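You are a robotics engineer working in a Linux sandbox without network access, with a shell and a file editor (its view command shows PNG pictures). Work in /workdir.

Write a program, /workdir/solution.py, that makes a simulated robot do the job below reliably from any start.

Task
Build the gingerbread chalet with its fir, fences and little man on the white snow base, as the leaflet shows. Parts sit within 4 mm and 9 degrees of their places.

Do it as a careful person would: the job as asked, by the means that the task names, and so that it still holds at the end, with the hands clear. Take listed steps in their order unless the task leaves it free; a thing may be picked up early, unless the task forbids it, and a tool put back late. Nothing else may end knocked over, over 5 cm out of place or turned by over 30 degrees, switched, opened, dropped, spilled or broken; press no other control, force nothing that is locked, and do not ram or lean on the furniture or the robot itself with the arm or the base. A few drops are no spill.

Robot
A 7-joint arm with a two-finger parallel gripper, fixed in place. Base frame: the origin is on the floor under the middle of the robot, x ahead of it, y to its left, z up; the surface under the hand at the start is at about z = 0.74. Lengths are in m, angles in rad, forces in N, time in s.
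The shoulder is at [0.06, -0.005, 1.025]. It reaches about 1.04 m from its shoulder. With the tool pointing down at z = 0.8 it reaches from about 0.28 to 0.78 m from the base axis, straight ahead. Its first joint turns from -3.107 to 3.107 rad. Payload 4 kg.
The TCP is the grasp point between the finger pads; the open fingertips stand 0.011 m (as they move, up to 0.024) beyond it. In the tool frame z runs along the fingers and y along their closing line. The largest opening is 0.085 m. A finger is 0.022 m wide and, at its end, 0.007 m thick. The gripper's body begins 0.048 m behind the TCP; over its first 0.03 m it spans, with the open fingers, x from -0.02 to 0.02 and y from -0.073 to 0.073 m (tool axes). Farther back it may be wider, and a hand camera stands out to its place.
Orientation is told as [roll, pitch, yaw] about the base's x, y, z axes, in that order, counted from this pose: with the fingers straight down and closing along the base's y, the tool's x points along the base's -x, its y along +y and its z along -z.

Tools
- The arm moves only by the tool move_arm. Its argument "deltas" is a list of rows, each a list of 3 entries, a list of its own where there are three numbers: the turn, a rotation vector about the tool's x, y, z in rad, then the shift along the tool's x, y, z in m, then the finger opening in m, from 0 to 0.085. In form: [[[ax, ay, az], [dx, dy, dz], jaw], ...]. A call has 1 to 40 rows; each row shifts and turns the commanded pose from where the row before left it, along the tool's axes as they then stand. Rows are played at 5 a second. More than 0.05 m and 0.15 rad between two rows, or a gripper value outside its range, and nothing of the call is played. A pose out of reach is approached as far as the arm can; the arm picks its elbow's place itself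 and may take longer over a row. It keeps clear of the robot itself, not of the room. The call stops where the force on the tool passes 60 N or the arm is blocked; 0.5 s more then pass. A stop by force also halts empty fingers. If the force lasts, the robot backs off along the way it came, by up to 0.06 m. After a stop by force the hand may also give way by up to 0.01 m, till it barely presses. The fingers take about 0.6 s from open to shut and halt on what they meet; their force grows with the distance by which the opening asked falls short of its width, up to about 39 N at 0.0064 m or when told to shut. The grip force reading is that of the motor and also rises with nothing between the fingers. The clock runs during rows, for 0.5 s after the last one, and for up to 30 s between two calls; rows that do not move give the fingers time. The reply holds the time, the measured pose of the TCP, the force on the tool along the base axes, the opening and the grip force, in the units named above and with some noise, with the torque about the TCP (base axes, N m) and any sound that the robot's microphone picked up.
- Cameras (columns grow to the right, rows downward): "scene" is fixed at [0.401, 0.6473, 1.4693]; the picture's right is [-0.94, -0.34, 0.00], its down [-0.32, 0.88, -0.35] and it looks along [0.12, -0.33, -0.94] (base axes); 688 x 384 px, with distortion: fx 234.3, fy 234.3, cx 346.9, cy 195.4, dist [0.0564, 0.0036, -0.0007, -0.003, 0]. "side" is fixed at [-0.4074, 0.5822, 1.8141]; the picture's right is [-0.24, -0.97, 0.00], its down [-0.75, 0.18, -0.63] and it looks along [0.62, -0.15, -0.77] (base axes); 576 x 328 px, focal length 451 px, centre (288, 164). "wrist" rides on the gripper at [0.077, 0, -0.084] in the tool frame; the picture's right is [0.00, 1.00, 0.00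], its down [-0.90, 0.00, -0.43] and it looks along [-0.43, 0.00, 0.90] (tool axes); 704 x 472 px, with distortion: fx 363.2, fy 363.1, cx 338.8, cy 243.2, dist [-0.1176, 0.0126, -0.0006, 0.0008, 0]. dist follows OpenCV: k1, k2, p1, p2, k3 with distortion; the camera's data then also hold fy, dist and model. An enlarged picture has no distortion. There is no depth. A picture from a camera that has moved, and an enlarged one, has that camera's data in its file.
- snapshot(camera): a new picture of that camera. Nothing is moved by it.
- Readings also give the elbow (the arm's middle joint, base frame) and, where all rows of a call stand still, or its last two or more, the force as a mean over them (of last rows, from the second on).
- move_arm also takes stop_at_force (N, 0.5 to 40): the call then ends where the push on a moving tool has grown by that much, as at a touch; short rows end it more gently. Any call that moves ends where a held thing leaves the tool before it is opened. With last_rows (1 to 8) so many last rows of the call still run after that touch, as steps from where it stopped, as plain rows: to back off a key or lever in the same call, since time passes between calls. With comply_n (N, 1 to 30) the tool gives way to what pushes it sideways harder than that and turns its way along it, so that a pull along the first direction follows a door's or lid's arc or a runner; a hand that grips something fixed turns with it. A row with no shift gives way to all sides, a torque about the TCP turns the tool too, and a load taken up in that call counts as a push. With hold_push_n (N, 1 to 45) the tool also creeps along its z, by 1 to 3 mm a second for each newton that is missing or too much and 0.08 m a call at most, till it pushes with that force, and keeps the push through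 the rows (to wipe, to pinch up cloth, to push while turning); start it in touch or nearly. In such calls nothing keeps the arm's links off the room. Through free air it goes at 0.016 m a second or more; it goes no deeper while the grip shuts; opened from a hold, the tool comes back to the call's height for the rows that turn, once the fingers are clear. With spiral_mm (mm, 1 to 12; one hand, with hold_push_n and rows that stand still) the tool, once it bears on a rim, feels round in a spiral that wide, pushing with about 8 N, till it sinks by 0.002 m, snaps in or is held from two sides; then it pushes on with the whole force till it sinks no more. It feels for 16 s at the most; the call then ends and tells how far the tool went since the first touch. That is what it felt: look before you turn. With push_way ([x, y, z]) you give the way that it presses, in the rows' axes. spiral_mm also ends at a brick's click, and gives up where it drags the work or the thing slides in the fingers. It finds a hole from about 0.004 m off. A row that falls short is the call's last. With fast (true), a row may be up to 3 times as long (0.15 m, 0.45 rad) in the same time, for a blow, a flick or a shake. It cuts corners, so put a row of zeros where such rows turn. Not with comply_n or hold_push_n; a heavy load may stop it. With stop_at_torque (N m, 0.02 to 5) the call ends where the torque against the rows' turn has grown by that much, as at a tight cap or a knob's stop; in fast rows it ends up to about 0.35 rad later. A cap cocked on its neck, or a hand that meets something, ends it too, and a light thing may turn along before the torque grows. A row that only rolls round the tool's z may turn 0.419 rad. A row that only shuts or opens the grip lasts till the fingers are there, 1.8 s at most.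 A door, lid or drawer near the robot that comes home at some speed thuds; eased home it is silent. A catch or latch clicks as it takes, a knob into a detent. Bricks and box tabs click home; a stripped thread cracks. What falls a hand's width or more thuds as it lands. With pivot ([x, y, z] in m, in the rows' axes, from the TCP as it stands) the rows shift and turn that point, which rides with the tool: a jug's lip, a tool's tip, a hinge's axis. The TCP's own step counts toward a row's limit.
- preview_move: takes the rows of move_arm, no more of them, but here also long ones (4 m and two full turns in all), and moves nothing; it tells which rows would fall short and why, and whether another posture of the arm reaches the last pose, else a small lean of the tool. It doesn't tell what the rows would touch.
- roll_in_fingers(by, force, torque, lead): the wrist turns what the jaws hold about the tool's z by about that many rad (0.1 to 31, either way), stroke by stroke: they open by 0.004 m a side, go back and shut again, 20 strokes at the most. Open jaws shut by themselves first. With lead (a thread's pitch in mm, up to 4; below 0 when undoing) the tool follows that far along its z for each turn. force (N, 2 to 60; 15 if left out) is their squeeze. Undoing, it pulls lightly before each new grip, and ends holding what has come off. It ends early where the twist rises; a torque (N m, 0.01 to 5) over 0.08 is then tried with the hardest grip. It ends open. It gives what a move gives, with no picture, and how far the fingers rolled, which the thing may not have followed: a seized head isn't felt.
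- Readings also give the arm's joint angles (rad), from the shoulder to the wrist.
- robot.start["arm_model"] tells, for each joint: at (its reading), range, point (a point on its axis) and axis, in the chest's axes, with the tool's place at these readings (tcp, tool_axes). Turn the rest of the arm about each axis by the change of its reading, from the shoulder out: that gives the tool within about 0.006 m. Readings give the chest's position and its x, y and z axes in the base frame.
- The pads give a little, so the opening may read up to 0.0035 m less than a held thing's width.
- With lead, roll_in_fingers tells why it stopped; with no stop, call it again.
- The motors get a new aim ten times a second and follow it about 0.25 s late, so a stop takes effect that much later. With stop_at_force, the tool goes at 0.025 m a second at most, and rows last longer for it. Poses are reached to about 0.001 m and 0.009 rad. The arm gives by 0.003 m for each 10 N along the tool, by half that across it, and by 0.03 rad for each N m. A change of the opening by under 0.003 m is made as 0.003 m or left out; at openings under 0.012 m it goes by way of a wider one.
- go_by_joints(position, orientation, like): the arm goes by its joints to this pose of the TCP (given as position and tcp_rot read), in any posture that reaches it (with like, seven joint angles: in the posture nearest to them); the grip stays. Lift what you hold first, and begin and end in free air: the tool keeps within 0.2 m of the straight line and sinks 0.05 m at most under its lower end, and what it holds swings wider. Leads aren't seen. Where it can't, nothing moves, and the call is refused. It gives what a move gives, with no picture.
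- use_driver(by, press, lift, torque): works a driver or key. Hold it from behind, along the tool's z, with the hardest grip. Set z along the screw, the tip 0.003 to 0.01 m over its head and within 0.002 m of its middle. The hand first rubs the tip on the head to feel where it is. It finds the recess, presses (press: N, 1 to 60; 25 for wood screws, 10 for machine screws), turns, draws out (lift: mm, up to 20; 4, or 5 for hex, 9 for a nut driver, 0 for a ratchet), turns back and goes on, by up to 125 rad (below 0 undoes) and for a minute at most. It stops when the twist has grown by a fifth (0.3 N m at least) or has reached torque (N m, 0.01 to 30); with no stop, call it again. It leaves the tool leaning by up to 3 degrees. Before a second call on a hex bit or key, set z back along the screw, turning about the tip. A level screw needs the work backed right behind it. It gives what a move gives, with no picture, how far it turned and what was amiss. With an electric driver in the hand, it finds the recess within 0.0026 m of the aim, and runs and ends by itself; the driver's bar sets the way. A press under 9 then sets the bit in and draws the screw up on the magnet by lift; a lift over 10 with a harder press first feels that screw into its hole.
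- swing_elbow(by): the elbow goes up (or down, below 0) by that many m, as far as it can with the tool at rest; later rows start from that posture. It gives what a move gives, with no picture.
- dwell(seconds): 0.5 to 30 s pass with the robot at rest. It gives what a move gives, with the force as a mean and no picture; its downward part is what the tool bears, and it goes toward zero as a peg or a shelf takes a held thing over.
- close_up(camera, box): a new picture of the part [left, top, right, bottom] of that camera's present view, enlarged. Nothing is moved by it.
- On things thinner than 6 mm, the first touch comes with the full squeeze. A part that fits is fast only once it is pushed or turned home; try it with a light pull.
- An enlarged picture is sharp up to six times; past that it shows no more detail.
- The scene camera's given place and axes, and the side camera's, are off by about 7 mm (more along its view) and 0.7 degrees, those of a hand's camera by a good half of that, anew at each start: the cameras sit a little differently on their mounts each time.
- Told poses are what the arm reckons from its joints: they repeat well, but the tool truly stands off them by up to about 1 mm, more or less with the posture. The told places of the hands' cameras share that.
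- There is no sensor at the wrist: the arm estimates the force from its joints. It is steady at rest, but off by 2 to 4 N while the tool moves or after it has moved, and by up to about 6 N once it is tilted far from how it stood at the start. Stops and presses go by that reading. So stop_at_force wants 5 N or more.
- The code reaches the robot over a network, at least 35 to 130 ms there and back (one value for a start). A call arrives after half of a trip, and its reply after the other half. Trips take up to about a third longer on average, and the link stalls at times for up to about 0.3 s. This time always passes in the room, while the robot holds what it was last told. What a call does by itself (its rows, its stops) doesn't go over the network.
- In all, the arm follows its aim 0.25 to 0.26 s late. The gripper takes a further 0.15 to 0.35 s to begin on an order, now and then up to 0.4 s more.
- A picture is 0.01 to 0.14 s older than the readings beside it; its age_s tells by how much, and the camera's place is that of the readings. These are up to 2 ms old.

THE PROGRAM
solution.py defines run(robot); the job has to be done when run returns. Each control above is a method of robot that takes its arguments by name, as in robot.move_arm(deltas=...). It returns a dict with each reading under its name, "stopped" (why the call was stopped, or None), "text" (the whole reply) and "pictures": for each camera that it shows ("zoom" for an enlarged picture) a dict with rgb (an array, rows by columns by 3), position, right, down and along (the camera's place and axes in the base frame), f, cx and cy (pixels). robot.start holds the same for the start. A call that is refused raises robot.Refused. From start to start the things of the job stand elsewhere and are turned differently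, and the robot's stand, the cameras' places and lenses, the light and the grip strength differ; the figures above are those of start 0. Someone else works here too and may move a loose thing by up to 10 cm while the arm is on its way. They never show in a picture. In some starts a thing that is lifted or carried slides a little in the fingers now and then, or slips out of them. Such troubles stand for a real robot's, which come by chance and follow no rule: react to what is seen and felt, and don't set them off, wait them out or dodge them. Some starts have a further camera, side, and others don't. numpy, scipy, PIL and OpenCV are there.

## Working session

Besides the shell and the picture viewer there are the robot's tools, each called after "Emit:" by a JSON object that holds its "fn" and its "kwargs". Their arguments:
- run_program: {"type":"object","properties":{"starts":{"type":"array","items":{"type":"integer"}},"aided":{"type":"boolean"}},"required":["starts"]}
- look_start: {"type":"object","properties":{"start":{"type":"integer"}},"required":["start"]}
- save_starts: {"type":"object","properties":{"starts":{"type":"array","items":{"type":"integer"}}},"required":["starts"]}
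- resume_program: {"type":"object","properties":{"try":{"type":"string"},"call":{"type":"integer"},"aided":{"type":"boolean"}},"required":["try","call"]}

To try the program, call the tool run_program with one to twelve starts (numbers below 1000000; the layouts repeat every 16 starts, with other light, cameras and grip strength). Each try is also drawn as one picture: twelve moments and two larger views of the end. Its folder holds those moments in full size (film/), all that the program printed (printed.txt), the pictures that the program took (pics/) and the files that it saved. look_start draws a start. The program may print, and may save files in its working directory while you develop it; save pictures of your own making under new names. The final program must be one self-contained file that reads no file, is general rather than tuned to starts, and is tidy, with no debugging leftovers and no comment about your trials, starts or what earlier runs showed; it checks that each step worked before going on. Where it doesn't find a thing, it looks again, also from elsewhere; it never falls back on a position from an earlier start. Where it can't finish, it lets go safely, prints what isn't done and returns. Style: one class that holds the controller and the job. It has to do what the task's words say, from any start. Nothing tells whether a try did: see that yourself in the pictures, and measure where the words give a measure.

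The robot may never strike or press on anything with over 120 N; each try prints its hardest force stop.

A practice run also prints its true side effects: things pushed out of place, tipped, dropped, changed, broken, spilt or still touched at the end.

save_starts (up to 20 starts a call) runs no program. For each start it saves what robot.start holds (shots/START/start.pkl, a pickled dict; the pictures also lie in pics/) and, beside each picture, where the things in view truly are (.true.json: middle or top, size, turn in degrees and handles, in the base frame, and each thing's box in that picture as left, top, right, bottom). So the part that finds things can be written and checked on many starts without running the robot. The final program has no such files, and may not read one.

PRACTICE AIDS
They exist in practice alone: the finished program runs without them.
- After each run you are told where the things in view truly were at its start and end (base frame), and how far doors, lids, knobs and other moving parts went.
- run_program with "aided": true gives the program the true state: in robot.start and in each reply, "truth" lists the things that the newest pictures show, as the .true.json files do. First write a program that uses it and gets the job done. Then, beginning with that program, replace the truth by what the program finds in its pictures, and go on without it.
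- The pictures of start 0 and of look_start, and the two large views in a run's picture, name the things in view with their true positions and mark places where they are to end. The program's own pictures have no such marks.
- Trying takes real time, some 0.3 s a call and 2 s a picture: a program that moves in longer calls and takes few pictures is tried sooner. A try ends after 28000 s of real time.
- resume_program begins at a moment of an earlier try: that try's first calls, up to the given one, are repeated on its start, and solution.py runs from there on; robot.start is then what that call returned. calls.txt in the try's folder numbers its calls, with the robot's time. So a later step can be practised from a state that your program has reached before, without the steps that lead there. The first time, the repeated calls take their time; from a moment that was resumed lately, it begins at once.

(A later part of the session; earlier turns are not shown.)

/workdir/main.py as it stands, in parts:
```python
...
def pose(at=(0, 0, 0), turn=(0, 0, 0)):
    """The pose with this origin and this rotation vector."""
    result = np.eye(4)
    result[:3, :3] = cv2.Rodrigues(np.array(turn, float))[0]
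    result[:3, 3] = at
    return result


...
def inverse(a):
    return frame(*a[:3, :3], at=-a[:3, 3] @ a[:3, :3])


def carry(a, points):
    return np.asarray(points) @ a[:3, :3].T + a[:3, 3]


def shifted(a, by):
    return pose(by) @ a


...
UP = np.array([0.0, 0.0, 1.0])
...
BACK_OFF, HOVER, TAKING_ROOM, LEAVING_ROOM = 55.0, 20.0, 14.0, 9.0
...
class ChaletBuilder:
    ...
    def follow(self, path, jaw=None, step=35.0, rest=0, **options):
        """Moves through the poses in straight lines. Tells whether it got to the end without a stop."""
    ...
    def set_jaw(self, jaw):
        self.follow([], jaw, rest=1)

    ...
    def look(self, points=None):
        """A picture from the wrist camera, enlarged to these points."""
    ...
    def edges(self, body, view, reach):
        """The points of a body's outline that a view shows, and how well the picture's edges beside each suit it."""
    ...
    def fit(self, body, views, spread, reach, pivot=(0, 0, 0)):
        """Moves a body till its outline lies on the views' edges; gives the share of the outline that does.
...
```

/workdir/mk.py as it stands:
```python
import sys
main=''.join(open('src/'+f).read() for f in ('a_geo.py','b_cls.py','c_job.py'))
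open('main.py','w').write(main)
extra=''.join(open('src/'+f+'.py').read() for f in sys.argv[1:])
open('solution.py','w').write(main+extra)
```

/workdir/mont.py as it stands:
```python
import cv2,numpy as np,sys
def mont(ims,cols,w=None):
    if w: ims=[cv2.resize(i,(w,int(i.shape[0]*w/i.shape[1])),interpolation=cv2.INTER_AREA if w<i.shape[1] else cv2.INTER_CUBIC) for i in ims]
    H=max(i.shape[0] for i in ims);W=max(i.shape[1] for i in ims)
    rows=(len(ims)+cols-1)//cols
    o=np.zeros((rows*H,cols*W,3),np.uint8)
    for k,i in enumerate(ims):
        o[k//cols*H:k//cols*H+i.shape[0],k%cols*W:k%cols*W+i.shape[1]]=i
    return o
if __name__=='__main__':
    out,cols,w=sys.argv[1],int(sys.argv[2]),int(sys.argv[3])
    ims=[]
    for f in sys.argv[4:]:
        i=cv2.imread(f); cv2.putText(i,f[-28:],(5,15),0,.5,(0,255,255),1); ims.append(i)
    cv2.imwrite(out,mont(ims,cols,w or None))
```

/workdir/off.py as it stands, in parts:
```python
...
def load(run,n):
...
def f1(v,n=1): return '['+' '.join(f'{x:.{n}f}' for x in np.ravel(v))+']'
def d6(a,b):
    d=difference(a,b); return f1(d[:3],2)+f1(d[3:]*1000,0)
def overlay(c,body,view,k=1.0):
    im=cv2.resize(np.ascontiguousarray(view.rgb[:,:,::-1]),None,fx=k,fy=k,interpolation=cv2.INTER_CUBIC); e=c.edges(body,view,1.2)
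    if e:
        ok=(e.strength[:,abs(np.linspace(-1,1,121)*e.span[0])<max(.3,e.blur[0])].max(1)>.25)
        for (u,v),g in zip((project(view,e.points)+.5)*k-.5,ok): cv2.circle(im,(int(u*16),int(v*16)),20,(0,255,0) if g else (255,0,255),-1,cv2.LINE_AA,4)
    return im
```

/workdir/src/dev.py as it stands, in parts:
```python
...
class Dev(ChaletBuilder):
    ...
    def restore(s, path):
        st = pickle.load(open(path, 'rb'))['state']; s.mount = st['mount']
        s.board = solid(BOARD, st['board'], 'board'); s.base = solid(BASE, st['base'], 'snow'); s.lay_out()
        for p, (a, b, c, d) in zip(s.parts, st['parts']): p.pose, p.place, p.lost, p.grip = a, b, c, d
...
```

```bash
cd /workdir && awk '$1>=629 && $1<=1010' runs/023_start0/log.txt | cut -c1-230
```

```text
  629 fit101 L[68] roof 0.61/171 [0.94 0.08 -0.94][-2 -15 3]
  629 FIND c351 roof True 0.33 [0.94 0.08 -0.94][-2 -15 3]
  629 BRING c351 roof True
  629 PICK c351 roof [10 62 0] [-0.64 -0.77 0.00] [0.77 -0.64 0.00] cost 4.48 False real 573
  640 fit102 L[69] roof 0.32/186 [0.00 -0.08 -0.77][14 -3 0]
  640 PICK -> False
  659 fit103 L[70] roof 0.92/191 [1.10 -0.48 0.16][-2 -0 -1]
  659 FIND c362 roof True 0.31 [1.10 -0.48 0.16][-2 -0 -1]
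  659 PICK c362 roof [10 62 0] [-0.64 -0.77 0.00] [0.77 -0.64 0.00] cost 4.48 False real 595
  680 fit104 L[71] roof 0.33/185 [0.00 -0.03 -0.99][16 -2 0]
  685  settle 1 [-0.3 -0.3 -0.2] [-5 -2 -1] F [-1.1 1.6 -2.9]
  697  grasp True 8.0/1.9 8.0/1.2 8.0/0.5 7.6/5.2
  699 PICK -> True
  699 PUT c383 roof False
  712 fit105 L[72] roof* 0.77/54 [-1.01 0.72 -0.23][1 2 -5]
  712  watch [-1.01 0.72 -0.23][1 2 -5] F [3.4 1.2 -0.2] 7.6/4.3
  713 fit106 L[73] roof* 0.76/56 [0.03 0.01 0.02][-1 0 0]
  713  watch [0.03 0.01 0.02][-1 0 0] F [2.2 1.7 -1.5] 7.6/4.6
  713  THREAD c390 8.0
  715  settle 0 [0.4 -0.2 -0.1] [0 0 4] F [2.9 1.4 -1.6]
  720 fit107 L[74] roof* 0.76/57 [0.19 -0.14 0.15][1 -2 3]
  720  watch [0.19 -0.14 0.15][1 -2 3] F [1.6 1.5 0.4] 7.6/3.8
  720  went_in True [0.38 4.48 -0.30][2 4 3]
  720  THREAD -> True
  721 fit108 L[75] roof* 0.80/58 [0.03 -0.02 -0.05][1 -0 0]
  721  watch [0.03 -0.02 -0.05][1 -0 0] F [2.5 0.2 -0.4] 7.6/4.0
  721  went_in True [0.12 -0.09 -0.60][2 5 3]
  721 PUT -> True
  731 fit109 L[76] roof 0.95/174 [-0.68 0.68 0.39][4 3 0]
  731 FIND c402 roof True 0.28 [-0.68 0.68 0.39][4 3 0]
  731 PICK c402 roof [8 39 12] [-0.77 0.00 -0.64] [-0.64 0.00 0.77] cost 1.75 True real 664
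  743 fit110 L[77] roof 0.96/187 [0.24 -0.19 -2.61][-10 3 -0]
  747  settle 0 [0.7 -0.2 -0.6] [2 -2 -2] F [1.5 -0.2 -2.5]
  785  grasp True 77.5/0.8 77.5/1.3 78.0/0.5 77.3/1.3 77.5/0.9 78.0/1.6 78.0/1.1 78.0/0.5 77.3/1.6 77.5/0.5 77.5/1.2 78.0/0.9 77.3/0.8 77.5/0.5 78.0/1.3
  787 PICK -> False
  795 fit111 L[78] roof 0.91/182 [-0.11 -0.72 -1.29][-4 -2 -3]
  795 FIND c452 roof True 0.41 [-0.11 -0.72 -1.29][-4 -2 -3]
  795 PICK c452 roof [8 39 12] [-0.77 0.00 -0.64] [-0.64 0.00 0.77] cost 1.75 True real 726
  804 fit112 L[79] roof 0.95/187 [0.16 0.43 -1.11][-3 3 0]
  809  settle 1 [0.3 -0.3 -0.2] [-0 0 -3] F [1.8 1.0 -2.6]
  848  grasp False 77.3/1.3 77.5/1.1 78.0/0.4 78.0/0.4 77.3/1.1 77.5/1.4 78.0/0.7 77.3/1.0 77.5/0.9 77.5/0.8 78.0/0.4
  851 PICK -> False
  857 fit113 L[80] roof 0.93/182 [0.04 0.14 -0.64][1 -1 0]
  857 FIND c503 roof True 0.15 [0.04 0.14 -0.64][1 -1 0]
  857 PICK c503 roof [8 39 12] [-0.77 0.00 -0.64] [-0.64 0.00 0.77] cost 1.75 True real 784
  866 fit114 L[81] roof 0.95/187 [0.06 0.38 -0.45][-2 6 -0]
  870  settle 1 [0.3 0.5 0.3] [1 -4 -2] F [1.9 0.1 -1.6]
  905  grasp True 77.3/1.2 77.5/0.9 77.3/0.9 77.5/1.1 77.5/1.1 78.0/0.9 78.0/0.5 77.3/1.2 77.5/0.5 78.0/1.1
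  907 PICK -> True
  907 PUT c543 roof True
  919 PUT -> False
  929 fit115 L[82] roof 0.28/172 [-1.80 0.00 -1.58][-1 24 1]
  938 fit116 L[82, 83] roof 0.31/382 [4.62 -5.13 -4.77][-1 100 1]
  938 FIND c559 roof False 2.10 [4.62 -5.13 -4.77][-1 100 1]
  938 BRING c559 roof False
  938 PICK c559 candy [0 23 0] [0.00 -1.00 0.00] [0.00 0.00 -1.00] cost 0.10 True real 862
  947 fit117 L[84] candy 0.58/72 [-0.65 -0.14 0.94][0 -1 0]
  951  settle 1 [-0.2 0.1 0.2] [-2 -2 -4] F [-0.6 1.3 0.0]
  955  grasp True 12.9/0.4 12.9/3.4
  956 PICK -> True
  956 PUT c571 candy True
  964 fit118 L[85] candy* 0.57/53 [-0.06 -0.03 0.13][0 -0 -0]
  964 fit119 L[85] candy* 0.60/53 [-0.04 -0.43 0.17][7 0 -0]
  964  watch [-0.06 -0.03 0.13][0 -0 -0] F [-0.1 0.0 -1.7] 12.9/3.1
  964 fit120 L[85] base 0.79/504 [-0.95 0.14 -0.09][0 -0 0]
  965 fit121 L[86] candy* 0.61/53 [0.00 -0.22 -0.00][5 0 0]
  965 fit122 L[86] candy* 0.61/53 [0.01 -0.33 0.03][5 0 0]
  965  watch [0.00 -0.22 -0.00][5 0 0] F [-1.0 0.9 -1.6] 12.9/3.6
  965 fit123 L[86] base 0.76/467 [-0.30 0.02 -0.05][0 -0 1]
  967 fit124 L[87] candy* 0.74/53 [-0.01 0.01 0.05][-1 -0 -0]
  967  watch [-0.01 0.01 0.05][-1 -0 -0] F [-0.5 0.4 -1.5] 12.9/2.4
  967  went_in True [0.02 0.25 0.49][1 3 -2]
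  967 PUT -> True
  975 fit125 L[88] candy 0.37/71 [0.07 -0.18 2.59][2 0 0]
  987 fit126 L[88, 89] candy 0.26/143 [-1.54 -2.08 2.43][6 -3 0]
  987 FIND c593 candy False 0.89 [-1.54 -2.08 2.43][6 -3 0]
  996 fit127 L[90] candy 0.00/66 [0.00 0.00 0.00][0 0 0]
 1010 fit128 L[90, 91] candy 0.00/134 [0.00 0.00 0.00][0 -0 0]
 1010 FIND c603 candy False 0.00 [0.00 0.00 0.00][0 -0 0]
 1010 BRING c603 candy False
 1010 PICK c603 lower_fir [0 63 0] [0.00 -1.00 0.00] [1.00 0.00 -0.00] cost 0.08 True real 919
```

```bash
cd /workdir && ls runs/023_start0 | grep -v -E "^(F|L)[0-9]" ; for r in runs/0{09,10,11,12,13,14,15,16,17,18,19,20,21,22}_start0; do echo $r $(ls $r | grep -v -E "^(F|L)[0-9]" | tr '\n' ' '); grep -h -E "grasp|PICK" $r/log.txt 2>/dev/null | cut -c1-140 | head -6; done; grep grasp runs/023_start0/log.txt | cut -c1-120
```

```text
calls.txt
film
film.png
log.txt
pics
printed.txt
solution.py
runs/009_start0 calls.txt film film.png g0.pkl g0.png g1.pkl g1.png g2.pkl g2.png h0.pkl h0.png h1.pkl h1.png h2.pkl h2.png log.txt pics printed.txt solution.py steps.pk
runs/010_start0 calls.txt film film.png log.txt pics printed.txt solution.py
   60 PICK c38 gable [0 87 0] [0.00 -1.00 0.00] [-1.00 0.00 0.00] cost 0.01 True real 47
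  157 PICK c128 gable [0 87 0] [0.00 -1.00 0.00] [-1.00 0.00 0.00] cost 0.01 True real 178
  216 PICK c177 wall [0 53 0] [0.00 -1.00 0.00] [-1.00 0.00 0.00] cost 0.01 True real 252
  259 PICK c200 wall [0 53 0] [0.00 -1.00 0.00] [-1.00 0.00 0.00] cost 0.01 True real 295
  308 PICK c225 door [0 55 11] [0.00 -0.98 -0.17] [0.00 0.17 -0.98] cost 1.12 True real 351
  412 PICK c318 roof [0 79 0] [0.00 -1.00 0.00] [1.00 0.00 -0.00] cost 0.01 True real 496
runs/011_start0 calls.txt film film.png log.txt pics printed.txt solution.py
runs/012_start0 calls.txt film film.png log.txt pics printed.txt solution.py
runs/013_start0 calls.txt film film.png log.txt pics printed.txt solution.py
runs/014_start0 calls.txt film film.png log.txt pics printed.txt solution.py
runs/015_start0 calls.txt film film.png log.txt pics printed.txt solution.py
runs/016_start0 calls.txt film film.png log.txt pics printed.txt solution.py
runs/017_start0 calls.txt film film.png log.txt pics printed.txt solution.py
runs/018_start0 calls.txt film film.png log.txt pics printed.txt solution.py
   60 PICK c0 gable [0 87 0] [0.00 -1.00 0.00] [-1.00 0.00 0.00] cost 0.01 True real 1
   73  grasp True 9.7/4.0
  108 PICK c35 gable [0 87 0] [0.00 -1.00 0.00] [-1.00 0.00 0.00] cost 0.01 True real 58
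    if not self.follow([take], step=10, stop_at_force=12) or not self.grasp(part, plan.width):
  File "solution.py", line 1109, in grasp
    s.gr = []; r = super().grasp(part, width); s.log(' grasp', r, *s.gr); return r
runs/019_start0 calls.txt film film.png log.txt pics printed.txt solution.py
   60 PICK c0 gable [0 87 0] [0.00 -1.00 0.00] [-1.00 0.00 0.00] cost 0.01 True real 1
   73  grasp True 9.7/3.6
   98 PICK c28 gable [0 87 0] [0.00 -1.00 0.00] [-1.00 0.00 0.00] cost 0.01 True real 40
  117  grasp True 9.9/2.1 9.9/1.7 9.9/0.4 9.9/0.4 9.7/4.4
  144 PICK c63 wall [0 53 0] [0.00 -1.00 0.00] [-1.00 0.00 0.00] cost 0.01 True real 93
  166  grasp True 9.7/2.0 9.9/1.5 9.9/1.3 9.9/0.8 8.7/34.1
runs/020_start0 calls.txt film film.png log.txt pics printed.txt solution.py
runs/021_start0 calls.txt film film.png log.txt pics printed.txt solution.py
runs/022_start0 calls.txt film film.png log.txt pics printed.txt solution.py
   74  grasp True 9.7/4.5
  185  grasp True 9.9/2.3 9.9/1.0 9.9/0.7 9.7/4.8
  259  grasp True 9.9/1.9 9.9/1.1 9.9/0.6 9.7/4.5
  339  grasp True 9.7/3.8
  421  grasp True 9.7/2.8 9.7/2.7 9.9/1.7 9.9/0.8 9.9/0.9 9.9/0.4 9.7/3.8
  482  grasp True 28.1/3.3
  598  grasp True 7.6/4.8
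  697  grasp True 8.0/1.9 8.0/1.2 8.0/0.5 7.6/5.2
  785  grasp True 77.5/0.8 77.5/1.3 78.0/0.5 77.3/1.3 77.5/0.9 78.0/1.6 78.0/1.1 78.0/0.5 77.3/1.6 77.5/0.5 77.5/1.2 78.
  848  grasp False 77.3/1.3 77.5/1.1 78.0/0.4 78.0/0.4 77.3/1.1 77.5/1.4 78.0/0.7 77.3/1.0 77.5/0.9 77.5/0.8 78.0/0.4
  905  grasp True 77.3/1.2 77.5/0.9 77.3/0.9 77.5/1.1 77.5/1.1 78.0/0.9 78.0/0.5 77.3/1.2 77.5/0.5 78.0/1.1
  955  grasp True 12.9/0.4 12.9/3.4
 1031  grasp True 8.0/2.2 8.0/5.8
 1070  grasp True 8.0/4.2
 1130  grasp True 8.0/3.6
 1178  grasp True 55.9/2.6
 1231  grasp True 8.0/1.3 8.0/0.6 8.0/0.6 7.6/4.2
```

```bash
cd /workdir && python3 mont.py v/a.jpg 3 520 runs/023_start0/F00{2,6,9}.jpg runs/023_start0/F0{10,17}.jpg runs/023_start0/F0{82,90,91}.jpg runs/023_start0/L060.png
```

```text
(no output)
```

View /workdir/v/a.jpg

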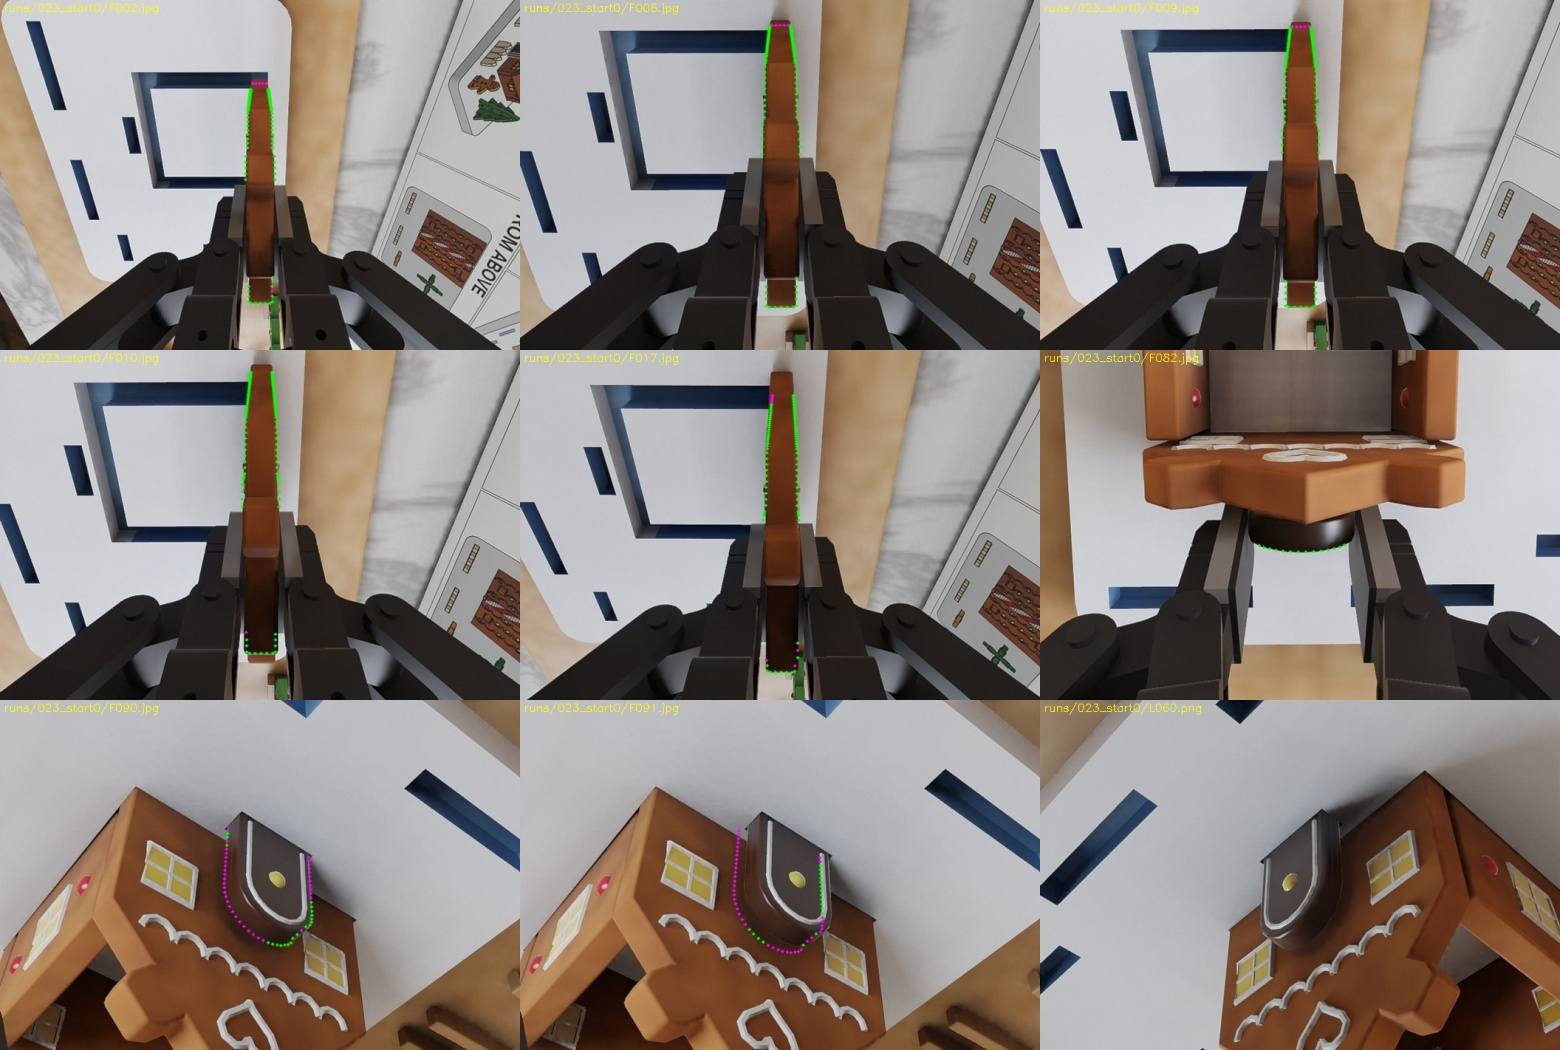

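```bash
cd /workdir && cat > t7.py <<'EOF'
from off import *
run=sys.argv[1]; ims=[]
for n in map(int,sys.argv[2:]):
    c,b,views,d=load(run,n); v=views[0]; p0=b.pose.copy()
    e=c.edges(b,v,5.3)
    loc=carry(inverse(b.pose),e.points); out=e.outward@b.pose[:3,:3]
    print('fit',n,'spread',d['spread'],'reach',d['reach'],'blur',e.blur[0])
    off=np.linspace(-1,1,121)*e.span[0]
    for p,o,s in zip(loc,out,e.strength):
        if abs(o[2])<.5:
            pk=[k for k in range(1,120) if s[k]>.15 and s[k]>=s[k-1] and s[k]>s[k+1]]
            print(' ',f1(p),f1(o,2),' '.join(f'{off[k]:.1f}:{s[k]:.2f}' for k in pk))
    im=overlay(c,b,v,2.0); ims.append(im[:, im.shape[1]//2-200:im.shape[1]//2+200])
cv2.imwrite('v/a.jpg',np.hstack(ims))
EOF
python3 t7.py 023_start0 2 6
```

```text
fit 2 spread [1.5   1.5   0.4   0.006 0.006 0.03 ] reach 5.300000000000001 blur 0.4141720019793654
  [29.0 93.6 -4.0] [0.60 0.80 -0.00] 0.1:0.52 3.7:0.21
  [29.0 93.6 -2.0] [0.60 0.80 -0.00] 0.2:1.31
  [29.0 93.6 0.0] [0.60 0.80 -0.00] 0.1:1.09
  [29.0 93.6 2.0] [0.60 0.80 -0.00] 0.1:1.08
  [29.0 93.6 4.0] [0.60 0.80 -0.00] 0.0:0.92
  [-0.0 107.0 -4.0] [0.65 0.76 -0.00] -4.6:0.20 -0.9:0.61 4.9:0.87
  [-44.8 0.0 -4.0] [-0.98 -0.19 0.00] -0.2:0.52
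  [-44.8 0.0 -2.0] [-0.98 -0.19 0.00] -0.1:0.63
  [-44.8 0.0 0.0] [-0.98 -0.19 -0.00] -0.1:0.64
  [-44.8 0.0 2.0] [-0.98 -0.19 0.00] -0.1:0.64
  [-44.8 0.0 4.0] [-0.98 -0.19 0.00] -0.2:0.50
fit 6 spread [1.5   1.5   0.4   0.006 0.006 0.03 ] reach 5.300000000000001 blur 0.37857142857142856
  [29.0 93.6 -4.0] [0.62 0.78 0.00] -0.1:0.94
  [29.0 93.6 -2.0] [0.62 0.78 0.00] 0.1:1.23
  [29.0 93.6 0.0] [0.62 0.78 0.00] -1.7:0.16 0.1:1.24
  [29.0 93.6 2.0] [0.62 0.78 -0.00] -1.7:0.19 0.1:1.24
  [29.0 93.6 4.0] [0.62 0.78 0.00] -0.1:0.92
  [-0.0 107.0 -4.0] [0.68 0.74 -0.00] 0.6:0.46
  [-44.8 0.0 -4.0] [-0.98 -0.18 -0.00] 3.8:0.53
  [-44.8 0.0 -2.0] [-0.98 -0.18 0.00] 4.0:0.64
  [-44.8 0.0 0.0] [-0.98 -0.18 0.00] 4.0:0.64
  [-44.8 0.0 2.0] [-0.98 -0.18 -0.00] 4.0:0.65
  [-44.8 0.0 4.0] [-0.98 -0.18 -0.00] 3.8:0.50
```

View /workdir/v/a.jpg

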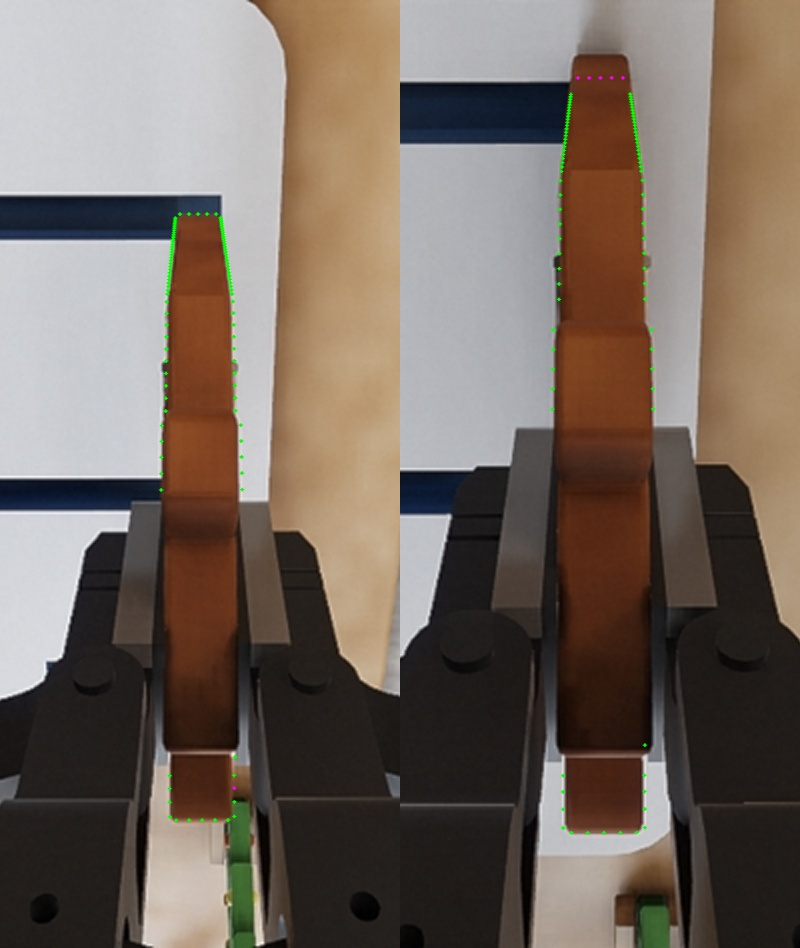

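```bash
cd /workdir && cat > t8.py <<'EOF'
from off import *
run=sys.argv[1]
for n in map(int,sys.argv[2:]):
    for seed in range(4):
        c,b,views,d=load(run,n); p0=b.pose.copy(); c.random=np.random.default_rng(seed)
        rel=c.relocate
        def tr(body,where): 
            rel(body,where); print('   stage',d6(p0,where))
        c.relocate=tr
        bg=c.best_guess
        def tb(strength,slope,say):
            r=bg(strength,slope,say); print('   guess',f1(r,2),'say sum',say.sum().round(2), np.sort(say)[::-1][:16].round(2)); return r
        c.best_guess=tb
        r=c.fit(b,views,d['spread'],d['reach'],d['pivot']); print(n,r,d6(p0,b.pose), f1(d['pivot']))
EOF
python3 t8.py 023_start0 2
```

```text
   guess [0.43 -0.22 0.23 0.07 0.07 -0.13] say sum 4.65 [0.15 0.15 0.15 0.15 0.15 0.15 0.15 0.15 0.15 0.15 0.15 0.1  0.1  0.09
 0.09 0.09]
   stage [0.60 -0.45 -0.09][2 0 -3]
   stage [0.67 -0.64 -0.11][2 0 -7]
   stage [2.80 -1.10 -0.17][3 1 19]
   stage [3.29 -1.12 -0.17][3 1 28]
2 0.8175129974812458 [3.29 -1.12 -0.17][3 1 28] [0.0 86.6 0.0]
   guess [-0.01 -0.01 0.25 -0.01 -0.14 0.12] say sum 4.65 [0.15 0.15 0.15 0.15 0.15 0.15 0.15 0.15 0.15 0.15 0.15 0.1  0.1  0.09
 0.09 0.09]
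   stage [0.60 -0.45 -0.09][2 0 -3]
   stage [0.67 -0.64 -0.11][2 0 -7]
   stage [2.80 -1.10 -0.17][3 1 19]
   stage [3.29 -1.12 -0.17][3 1 28]
2 0.8175130082696804 [3.29 -1.12 -0.17][3 1 28] [0.0 86.6 0.0]
   guess [-0.29 -0.18 0.21 0.34 0.23 0.37] say sum 4.65 [0.15 0.15 0.15 0.15 0.15 0.15 0.15 0.15 0.15 0.15 0.15 0.1  0.1  0.09
 0.09 0.09]
   stage [0.60 -0.45 -0.09][2 0 -3]
   stage [0.67 -0.64 -0.11][2 0 -7]
   stage [2.80 -1.10 -0.17][3 1 19]
   stage [3.29 -1.12 -0.17][3 1 28]
2 0.8175130237584439 [3.29 -1.12 -0.17][3 1 28] [0.0 86.6 0.0]
   guess [0.51 -0.16 0.28 0.18 -0.26 -0.21] say sum 4.65 [0.15 0.15 0.15 0.15 0.15 0.15 0.15 0.15 0.15 0.15 0.15 0.1  0.1  0.09
 0.09 0.09]
   stage [0.60 -0.45 -0.09][2 0 -3]
   stage [0.67 -0.64 -0.11][2 0 -7]
   stage [2.80 -1.10 -0.17][3 1 19]
   stage [3.29 -1.12 -0.17][3 1 28]
2 0.8175129945405739 [3.29 -1.12 -0.17][3 1 28] [0.0 86.6 0.0]
```

```bash
cd /workdir && grep -n -E "squeeze|SQUEEZE|width -" runs/010_start0/solution.py | head; for r in 011 012 013 014 015 016 017 020 021 022; do echo "== $r"; head -c 700 runs/${r}_start0/printed.txt | cut -c1-200 | tail -n +2 | head -8; done; sed -n 400,416p runs/023_start0/calls.txt | cut -c1-150; cat src/exp2.py
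```

```text
== 011
  File "<frozen runpy>", line 203, in _run_module_as_main
  File "<frozen runpy>", line 88, in _run_code
  File "solution.py", line 996, in run
    c = Dev(robot); c.restore('/workdir/runs/010_start0/F009.pk'); P = c.parts
  File "solution.py", line 941, in __init__
    super().__init__(robot)
== 012
== 013
== 014
== 015
== 016
== 017
== 020
A [-0.5 0.2 0.1] [1 -3 -1]
B [-0.1 -0.4 -0.1] [-2 3 -4]
A [-1.1 0.6 -0.8] [-3 1 -1]
B [-0.5 -0.2 0.0] [2 1 1]
A [-0.2 0.1 -0.4] [-1 2 -1]
B [-0.5 -0.4 -0.6] [3 -0 -1]
A [0.0 -0.2 -0.5] [0 -2 4]
down sf [0.4 0.2 -0.1] [1 -3 1]
== 021
0.436 25 8.0/2.4 8.0/0.8 8.0/0.5 8.0/0.1 7.6/4.9
5.2 5.0
0.436 35 8.0/1.6 8.0/0.8 8.0/0.8 8.0/0.0 8.0/0.0 8.0/4.3 8.0/1.9 8.0/0.9 8.0/0.0 8.0/0.0 8.0/0.0 8.0/4.5 8.0/1.6 8.0/1.2 8.0/0.9 8.0/0.0 8.0/5.1
5.6 4.4
0.785 48 8.0/2.6 8.0/1.1 8.0/0.0 8.0/0.1 7.6/5.2
4.6 4.8
0.785 48 8.0/1.6 8.0/0.6 8.0/0.1 8.0/0.0 7.6/5.0 8.0/1.9 8.0/0.8 8.0/0.2 8.0/0.0 8.0/0.1 7.6/4.6 8.0/1.7 8.0/0.7 8.0/0.1 8.0/0.1 7.6/5.5 8.0/1.9 8.0/1.1 8.0/0.0 8.0/0.1
0.1 0.1
== 022
0.436 48 7.6/4.3 [12.0]
0.61 48 7.6/4.4 [12.0]
0.61 48 8.0/1.9 [12.0]
0.785 48 8.0/2.1 [12.0]
no
no
0.785 62 7.6/5.0 [12.0]
400 658.7 s move_arm
401 658.8 s close_up
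402 662.9 s move_arm
403 671.5 s move_arm
404 676.0 s move_arm
405 676.8 s go_by_joints
406 680.2 s move_arm
407 680.3 s close_up
408 681.2 s move_arm
409 684.0 s move_arm
410 684.8 s move_arm
411 685.9 s move_arm
412 687.1 s move_arm
413 688.1 s move_arm
414 689.2 s move_arm
415 690.4 s move_arm
416 691.6 s move_arm

def run(robot):
    c = Dev(robot); c.restore('/workdir/runs/019_start0/F130.pk')
    part = c.parts[6]; grips = [g for g in c.grips('roof')]
    def choose(tilt, height):
        return min((g for g in grips if g.width == 8 and g.tool[0, 3] > 50 and g.tool[0, 0] > 0), key=lambda g: abs(-g.tool[0, 2] - np.sin(tilt)) * 100 + abs((g.tool[:3, 3] + g.tool[:3, 2] * fingertip(8))[1] - height))
    for tilt, height, need in ((0.436, 48, 4.3), (0.61, 48, 4.3), (0.61, 48, 1.5), (0.785, 48, 1.5), (0.96, 62, 1.5), (1.13, 62, 1.5), (0.785, 62, 4.3)):
        g = choose(tilt, height); take = part.pose @ g.tool
        if not c.travel(take @ pose((0, 0, -BACK_OFF)), 22): print('no'); continue
        c.follow([take], step=10); c.settle(take, .5)
        seen = []
        for k in range(20):
            c.set_jaw(7.2); seen.append(f'{c.gap:.1f}/{c.squeeze:.1f}')
            if need <= c.squeeze < need + 1.5 or c.squeeze > 8: break
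            c.set_jaw(13)
        print(tilt, height, seen[-1], [round(clearance(hand(take,22),c.obstacles(part)),1)])
        c.look(); c.follow([shifted(take, 7 * UP)], step=30, rest=20); c.look()
        c.follow([take], step=3); c.set_jaw(22); c.follow([take @ pose((0, 0, -BACK_OFF))], step=12)
```

```bash
cd /workdir && grep -n -E "set_jaw|GRIP|pinch" runs/010_start0/solution.py | head -20; for r in 012 013 014 015 016 017; do echo "== $r"; head -12 runs/${r}_start0/log.txt | cut -c1-220; done; awk '$2>=740 && $2<=752' runs/023_start0/calls.txt
```

```text
261:FACE_GRIPS = dict(
271:EDGE_GRIPS = dict(
405:    def set_jaw(self, jaw):
740:        for cost, spot, depths in FACE_GRIPS.get(kind, ()):
743:        for cost, spot, width, depths in EDGE_GRIPS.get(kind, ()):
859:        self.set_jaw(0)
899:        self.set_jaw(plan.width + LEAVING_ROOM)
== 012
   69  mv c5 True [320.7 507.2 838.5] err  F [1.2 0.4 -0.5] gap 9.9 0.1 {}
   77  mv c10 True [321.4 507.3 837.5] err  F [1.3 0.1 -1.4] gap 23.9 0.0 {}
   77 GRIP gable 10.0 0 L 1 [9.9 0.1] (9.9, 0.0, None) (9.9, 0.1, np.float64(-1.2), np.float64(-2.5))
   78  mv c11 True [321.4 507.3 837.5] err  F [1.4 -0.1 -1.4] gap 9.9 0.1 {}
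   86  mv c16 True [321.3 507.0 837.4] err  F [-0.2 0.0 -0.9] gap 24.4 0.0 {}
   86 GRIP gable 10.0 0.3 L 2 [9.9 0.1] (10.3, 0.0, None) (9.9, 0.1, np.float64(-1.6), np.float64(-2.7))
   87  mv c17 True [321.3 507.1 837.4] err  F [-0.3 0.2 -0.7] gap 9.7 4.1 {}
   95  mv c22 True [320.6 507.4 836.8] err  F [1.0 0.1 -2.0] gap 24.4 0.0 {}
   95 GRIP gable 10.0 0.6 L 3 [9.7 4.1] (9.700000000000001, 3.3, None) (9.7, 4.0, np.float64(1.4), np.float64(-1.7))
  100  mv c27 True [360.4 546.0 837.3] err  F [0.2 0.3 -1.2] gap 9.9 1.8 {}
  108  mv c32 True [359.9 546.1 836.8] err  F [0.6 -0.4 -2.5] gap 23.7 0.2 {}
  108 GRIP gable 10.0 1.0 L 5 [9.9 1.8] (9.9, 2.1, None) (9.7, 2.0, np.float64(0.3), np.float64(-3.1))
== 013
   71 EMPTY 6.0>6.4/0.1 6.0>6.9/0.0 6.0>5.5/0.0
   78 EMPTY 7.0>7.6/0.0 7.0>7.1/0.0 7.0>6.4/0.1
   84 EMPTY 7.2>6.9/0.1 7.2>8.0/0.1 7.2>6.4/0.0
   91 EMPTY 7.4>6.4/0.0 7.4>7.1/0.0 7.4>6.9/0.0
   98 EMPTY 7.6>7.6/0.1 7.6>6.9/0.1 7.6>8.0/0.1
  104 EMPTY 8.0>8.0/0.1 8.0>8.0/0.1 8.0>8.0/0.1
  111 EMPTY 9.0>9.7/0.1 9.0>9.7/0.1 9.0>9.2/0.0
  118 EMPTY 9.2>8.5/0.1 9.2>8.7/0.1 9.2>9.9/0.1
  125 EMPTY 9.4>9.9/0.0 9.4>9.9/0.1 9.4>9.9/0.1
  132 EMPTY 12.0>12.0/0.1 12.0>12.0/0.0 12.0>12.0/0.1
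  139 EMPTY 27.0>26.9/0.1 27.0>26.9/0.0 27.0>26.9/0.1
  149 EMPTY small 9.6>9.9/0.1 9.4>9.9/0.1 9.2>9.9/0.0 9.0>9.9/0.1 8.8>9.9/0.1 8.6>9.9/0.2 8.0>7.6/0.1 7.5>7.6/0.1 7.3>7.6/0.0 7.1>7.6/0.2 7.3>7.6/0.0
== 014
   81 E 7.4 2 8.5>8.5 8.7>8.7 9.9>8.5 8.5>8.5 9.2>8.0 9.9>6.9
  102 E 7.4 3.1 10.8>7.1 10.3>7.1 10.3>7.1 10.3>7.6 10.3>7.6 10.8>8.0
  117 E 7.4 4 11.3>6.4 11.5>6.9 10.8>8.0 11.3>6.9 10.8>8.0 10.8>8.0
  130 E 7.4 5 12.9>8.0 12.9>8.0 12.9>7.6 12.9>7.6 12.4>7.1 12.4>6.9
  144 E 7.4 6 13.6>7.1 13.1>6.9 13.6>7.6 13.6>7.1 13.1>6.9 13.6>7.6
  157 E 7.4 7 14.5>6.9 14.0>8.0 14.0>8.0 14.0>8.0 14.0>8.0 14.0>8.5
  171 E 7.4 8 15.2>6.4 15.6>7.1 15.2>6.9 15.6>7.6 15.6>6.9 14.7>8.0
  184 E 7.4 10 17.3>8.0 17.3>8.5 17.3>6.9 17.7>7.6 17.7>7.1 17.3>6.4
  198 E 7.4 14 21.6>7.1 21.2>8.0 21.2>8.5 21.2>6.9 21.6>7.1 21.2>6.9
  220 E 9.4 2 10.8>9.9 11.3>9.9 10.8>9.9 11.3>8.7 11.5>9.7 11.5>9.2
  241 E 9.4 3.1 12.4>8.7 12.9>9.2 12.4>8.7 12.9>9.7 12.4>8.7 12.0>9.9
  257 E 9.4 4 13.1>9.9 13.1>9.9 13.1>9.9 13.1>9.9 13.1>9.9 13.1>9.9
== 015
   72 fit1 L[1] door 0.72/80 [0.89 -0.04 -0.60][11 -8 -0]
   88 G 7.8 12 12.0>8.5/0.0 12.4>8.0/3.9 11.5>8.0/1.5 12.0>8.0/0.0 12.0>8.0/0.0 12.0>8.0/0.0
  101 G 7.8 12.5 12.0>8.5/0.1 12.4>8.5/0.0 12.9>8.0/1.7 12.9>8.0/0.6 12.9>8.0/0.1 12.9>8.0/0.0
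  114 G 7.8 13 13.1>8.5/0.1 13.1>8.5/0.1 12.4>8.0/1.8 12.9>8.0/1.0 12.9>8.0/0.6 12.9>8.0/0.1
  127 G 7.8 14 14.0>8.5/0.0 14.5>8.5/0.0 13.6>8.0/2.5 13.6>8.0/1.2 14.0>8.0/0.2 14.0>8.0/0.0
  140 G 7.8 15 15.2>8.0/0.0 15.2>8.5/0.0 14.5>8.0/2.4 14.7>8.0/1.1 14.7>8.0/0.0 14.7>8.0/0.0
  154 G 7.8 16 16.1>8.0/0.2 16.1>8.5/0.0 16.3>8.0/2.7 15.6>8.0/1.3 16.1>8.0/0.2 16.1>8.0/0.0
  168 G 7.8 18 17.9>8.0/0.0 17.9>8.5/0.1 18.4>8.0/3.1 17.7>8.0/1.3 17.9>8.0/0.2 17.9>8.0/0.1
  182 G 7.8 22 22.1>8.0/0.0 22.1>8.5/0.0 22.3>8.0/3.2 21.6>8.0/1.7 22.1>8.0/0.1 22.1>8.0/0.0
  195 G 7.6 12 12.0>8.0/0.1 12.0>8.5/0.0 12.4>8.0/3.5 11.5>8.0/1.4 12.0>8.0/0.3 12.0>8.0/0.1
  209 G 7.6 12.5 12.0>8.0/0.0 12.0>8.5/0.2 12.4>8.0/4.1 12.9>8.0/1.4 12.9>8.0/0.6 12.9>8.0/0.0
  222 G 7.6 13 12.9>8.0/0.0 13.1>8.5/0.1 13.1>8.0/3.6 12.9>8.0/1.6 12.9>8.0/0.6 12.9>8.0/0.1
== 016
   69 [-0.71 0.71 -0.00 0.71 0.71 -0.00 0.00 -0.00 -1.00]
   70 z [0.00 0.00 0.00] [0.0 0.0 0.0] -> [0.32 0.01 0.08] [-0.0 -2.0 -1.2] base [-0.2 0.2 -0.1] [0.4 0.3 -1.6]
   70 z [0.00 0.00 0.00] [0.0 0.0 0.0] -> [0.25 0.08 -0.02] [-0.0 -2.0 -1.2] base [-0.1 0.2 0.0] [0.4 0.2 -1.5]
   71 z [0.00 0.00 1.00] [0.0 0.0 0.0] -> [0.11 -0.06 1.08] [-0.0 -2.0 -1.2] base [-0.1 0.0 -1.1] [0.0 0.1 -1.6]
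   72 z [0.00 0.00 2.00] [0.0 0.0 0.0] -> [0.04 0.15 1.98] [-0.0 -2.0 -1.2] base [0.1 0.1 -2.0] [0.3 0.4 -1.6]
   73 z [0.00 0.00 3.00] [0.0 0.0 0.0] -> [0.25 -0.06 2.98] [-0.0 -2.0 -1.2] base [-0.2 0.1 -3.0] [0.7 0.4 -1.2]
   74 z [0.00 0.00 5.00] [0.0 0.0 0.0] -> [0.04 0.15 4.48] [-0.0 -2.0 -1.2] base [0.1 0.1 -4.5] [0.6 0.2 -1.8]
   74 z [0.00 0.00 8.00] [0.0 0.0 0.0] -> [0.11 0.51 8.08] [-0.0 -2.0 -1.2] base [0.3 0.4 -8.1] [0.3 -0.6 -1.3]
   75 z [0.00 0.00 8.30] [0.0 0.0 0.0] -> [0.11 0.51 7.78] [-0.0 -2.0 -1.2] base [0.3 0.4 -7.8] [0.1 -0.6 -1.3]
   76 z [0.00 0.00 8.60] [0.0 0.0 0.0] -> [0.11 0.51 8.78] [-0.0 -2.0 -1.2] base [0.3 0.4 -8.8] [0.2 -0.8 -0.4]
   77 z [0.00 0.00 8.90] [0.0 0.0 0.0] -> [0.11 0.51 8.88] [-0.0 -2.0 -1.2] base [0.3 0.4 -8.9] [0.0 -0.8 -0.5]
   77 z [0.00 0.00 9.20] [0.0 0.0 0.0] -> [0.11 0.51 8.78] [-0.0 -2.0 -1.2] base [0.3 0.4 -8.8] [0.4 -1.0 -0.5]
== 017
   78 fit1 L[1, 2, 3] gable 0.53/300 [1.20 -0.24 0.78][-4 -8 1]
   93 fit2 L[4, 5, 6] wall 0.69/210 [1.24 -0.73 0.90][-6 -7 1]
  109 fit3 L[7, 8, 9] roof 0.74/436 [1.34 -0.32 0.83][-3 -0 -0]
  126 fit4 L[10, 11, 12] lower_fir 0.71/361 [1.08 -0.16 -0.36][3 -6 3]
  144 fit5 L[13, 14, 15] upper_fir 0.81/370 [0.68 -0.12 -0.19][0 -3 -1]
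  161 fit6 L[16, 17, 18] man 0.50/258 [0.67 -0.45 -0.56][4 -9 -3]
  179 fit7 L[19, 20, 21] fence 0.63/270 [1.13 0.56 -0.17][-9 5 -1]
  197 fit8 L[22, 23, 24] door 0.76/200 [0.20 0.12 -1.10][7 -40 1]
  222 fit9 L[25, 26, 27] candy 0.73/214 [-0.54 0.00 1.00][-1 1 -0]
444 740.1 s go_by_joints
445 743.3 s move_arm
446 743.4 s close_up
447 744.3 s move_arm
448 747.1 s move_arm
449 748.2 s move_arm
450 749.4 s move_arm
451 750.6 s move_arm
452 751.7 s move_arm
```

```bash
cd /workdir && cat > src/exp2.py <<'EOF'

def run(robot):
    c = Dev(robot); c.restore('/workdir/runs/023_start0/F110.pk'); part = c.parts[6]
    c.adrift = False
    for under in (0.8, 0.9, 1.0, 1.1, 1.2, 1.3, 1.4, 1.6):
        seen = []
        for k in range(7):
            c.set_jaw(78 - under); a = f'{c.gap:.1f}/{c.squeeze:.1f}'; hard = c.squeeze > 8
            c.follow([], rest=5); seen.append(a + f'>{c.squeeze:.1f}')
            hard = hard or c.squeeze > 8
            if hard: break
            c.set_jaw(83)
        print(under, *seen)
        if hard: break
    c.look(); c.follow([shifted(c.aim, 30 * UP)], step=6, rest=30); print(c.gap, c.squeeze); c.look()
    c.follow([shifted(c.aim, -30 * UP)], step=6); c.set_jaw(85); c.follow([c.aim @ pose((0, 0, -BACK_OFF))], step=12); c.look()
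EOF
python3 mk.py dev exp2
```

```text
(no output)
```

Emit:
{"fn": "resume_program", "kwargs": {"try": "023_start0", "call": 448}}

```text
start 0: the program ran to its end; ended at 970 s after 176 calls; force stops 0; side effects: none; picture: runs/024_start0/film.png
truly, at the start (base frame, m): snow base middle [0.442, 0.343, 0.765], turned -45.0 degrees; gingerbread gable middle [0.322, 0.506, 0.805], turned -45.0 degrees; gingerbread wall middle [0.244, 0.428, 0.781], turned -45.0 degrees; gingerbread roof middle [0.223, 0.576, 0.791], turned -45.0 degrees; white chocolate fence middle [0.619, 0.095, 0.772], turned -45.0 degrees; gingerbread gable middle [0.361, 0.544, 0.805], turned -45.0 degrees; gingerbread wall middle [0.283, 0.467, 0.781], turned -45.0 degrees; gingerbread roof middle [0.265, 0.619, 0.791], turned -45.0 degrees; white chocolate fence middle [0.658, 0.134, 0.772], turned -45.0 degrees; candy stick middle [0.173, 0.527, 0.766], turned -116.0 degrees; chocolate door middle [0.697, 0.173, 0.779], turned -45.0 degrees; fir half with a split top middle [0.594, 0.233, 0.79], turned -45.0 degrees; fir half with a split foot middle [0.633, 0.272, 0.799], turned -45.0 degrees; gingerbread man middle [0.534, 0.173, 0.787], turned -45.0 degrees; chalet board middle [0.435, 0.336, 0.752], turned -45.0 degrees
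truly, at the end (base frame, m): snow base middle [0.442, 0.343, 0.765], turned -45.0 degrees; gingerbread gable middle [0.471, 0.414, 0.819], turned -45.0 degrees; gingerbread wall middle [0.47, 0.357, 0.795], turned -135.0 degrees; gingerbread roof middle [0.465, 0.364, 0.847], turned 45.0 degrees; white chocolate fence middle [0.619, 0.095, 0.772], turned -45.0 degrees; gingerbread gable middle [0.414, 0.357, 0.819], turned 135.0 degrees; gingerbread wall middle [0.414, 0.414, 0.795], turned -135.0 degrees; gingerbread roof middle [0.283, 0.469, 0.81], turned 47.0 degrees; white chocolate fence middle [0.658, 0.134, 0.772], turned -45.0 degrees; candy stick middle [0.173, 0.527, 0.766], turned -133.0 degrees; chocolate door middle [0.404, 0.348, 0.793], turned -45.0 degrees; fir half with a split top middle [0.594, 0.233, 0.79], turned -45.0 degrees; fir half with a split foot middle [0.633, 0.272, 0.799], turned -45.0 degrees; gingerbread man middle [0.534, 0.173, 0.787], turned -45.0 degrees; chalet board middle [0.435, 0.336, 0.752], turned -45.0 degrees; chalet leaflet middle [0.624, 0.587, 0.873], turned -51.0 degrees
resumed keys ['arm_model', 'chest axes', 'chest position', 'clock', 'elbow', 'finger_force', 'finger_gap', 'ft_force', 'joint angles', "joints allow a turn about the tool's z of", 'pictures', 'position', 'stopped', 'tcp_rot', 'text', 'wrist_torque']
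0.8 77.5/0.4>1.5 77.5/1.1>0.4 78.0/1.0>0.3 78.0/0.0>0.3 77.3/1.4>0.7 77.5/0.7>0.8 77.5/0.5>0.7
0.9 78.0/0.4>1.0 77.3/1.0>0.9 77.5/0.4>0.8 77.5/0.5>1.1 78.0/0.6>0.7 78.0/0.2>0.1 77.3/1.0>1.1
1.0 77.5/0.6>0.7 77.5/0.6>0.7 78.0/0.6>0.2 77.3/1.1>1.4 77.5/0.8>0.9 77.5/0.6>0.9 78.0/0.1>1.0
1.1 77.3/1.6>1.5 77.5/0.6>0.7 77.5/0.8>1.5 78.0/0.9>0.6 77.3/1.3>0.7 77.5/1.6>0.7 77.5/0.9>0.9
1.2 77.3/1.3>1.5 77.3/0.9>1.4 77.5/0.6>1.3 78.0/1.2>0.6 77.3/0.9>1.3 77.5/1.1>1.2 78.0/1.2>1.1
1.3 77.3/1.1>1.0 77.5/1.2>1.2 77.5/0.5>0.3 77.3/1.7>2.3 77.3/0.3>1.3 77.5/0.6>0.6 77.3/1.4>1.4
1.4 77.3/0.8>1.1 77.5/0.2>0.5 77.3/1.6>1.6 77.5/0.8>1.0 77.5/1.1>1.3 77.3/1.4>1.4 77.3/0.3>1.1
1.6 76.8/2.3>1.9 77.3/1.2>1.0 77.5/1.1>0.9 77.3/1.7>1.8 77.3/1.0>1.6 76.8/2.2>1.7 75.9/4.2>4.6
82.8 0.0
```

```bash
cd /workdir && ls runs/024_start0 && python3 mont.py v/a.jpg 2 760 runs/023_start0/F110.jpg runs/024_start0/L001.png runs/024_start0/L003.png runs/023_start0/F109.jpg
```

```text
L001.png
L002.png
L003.png
calls.txt
film
film.png
log.txt
pics
printed.txt
solution.py
```

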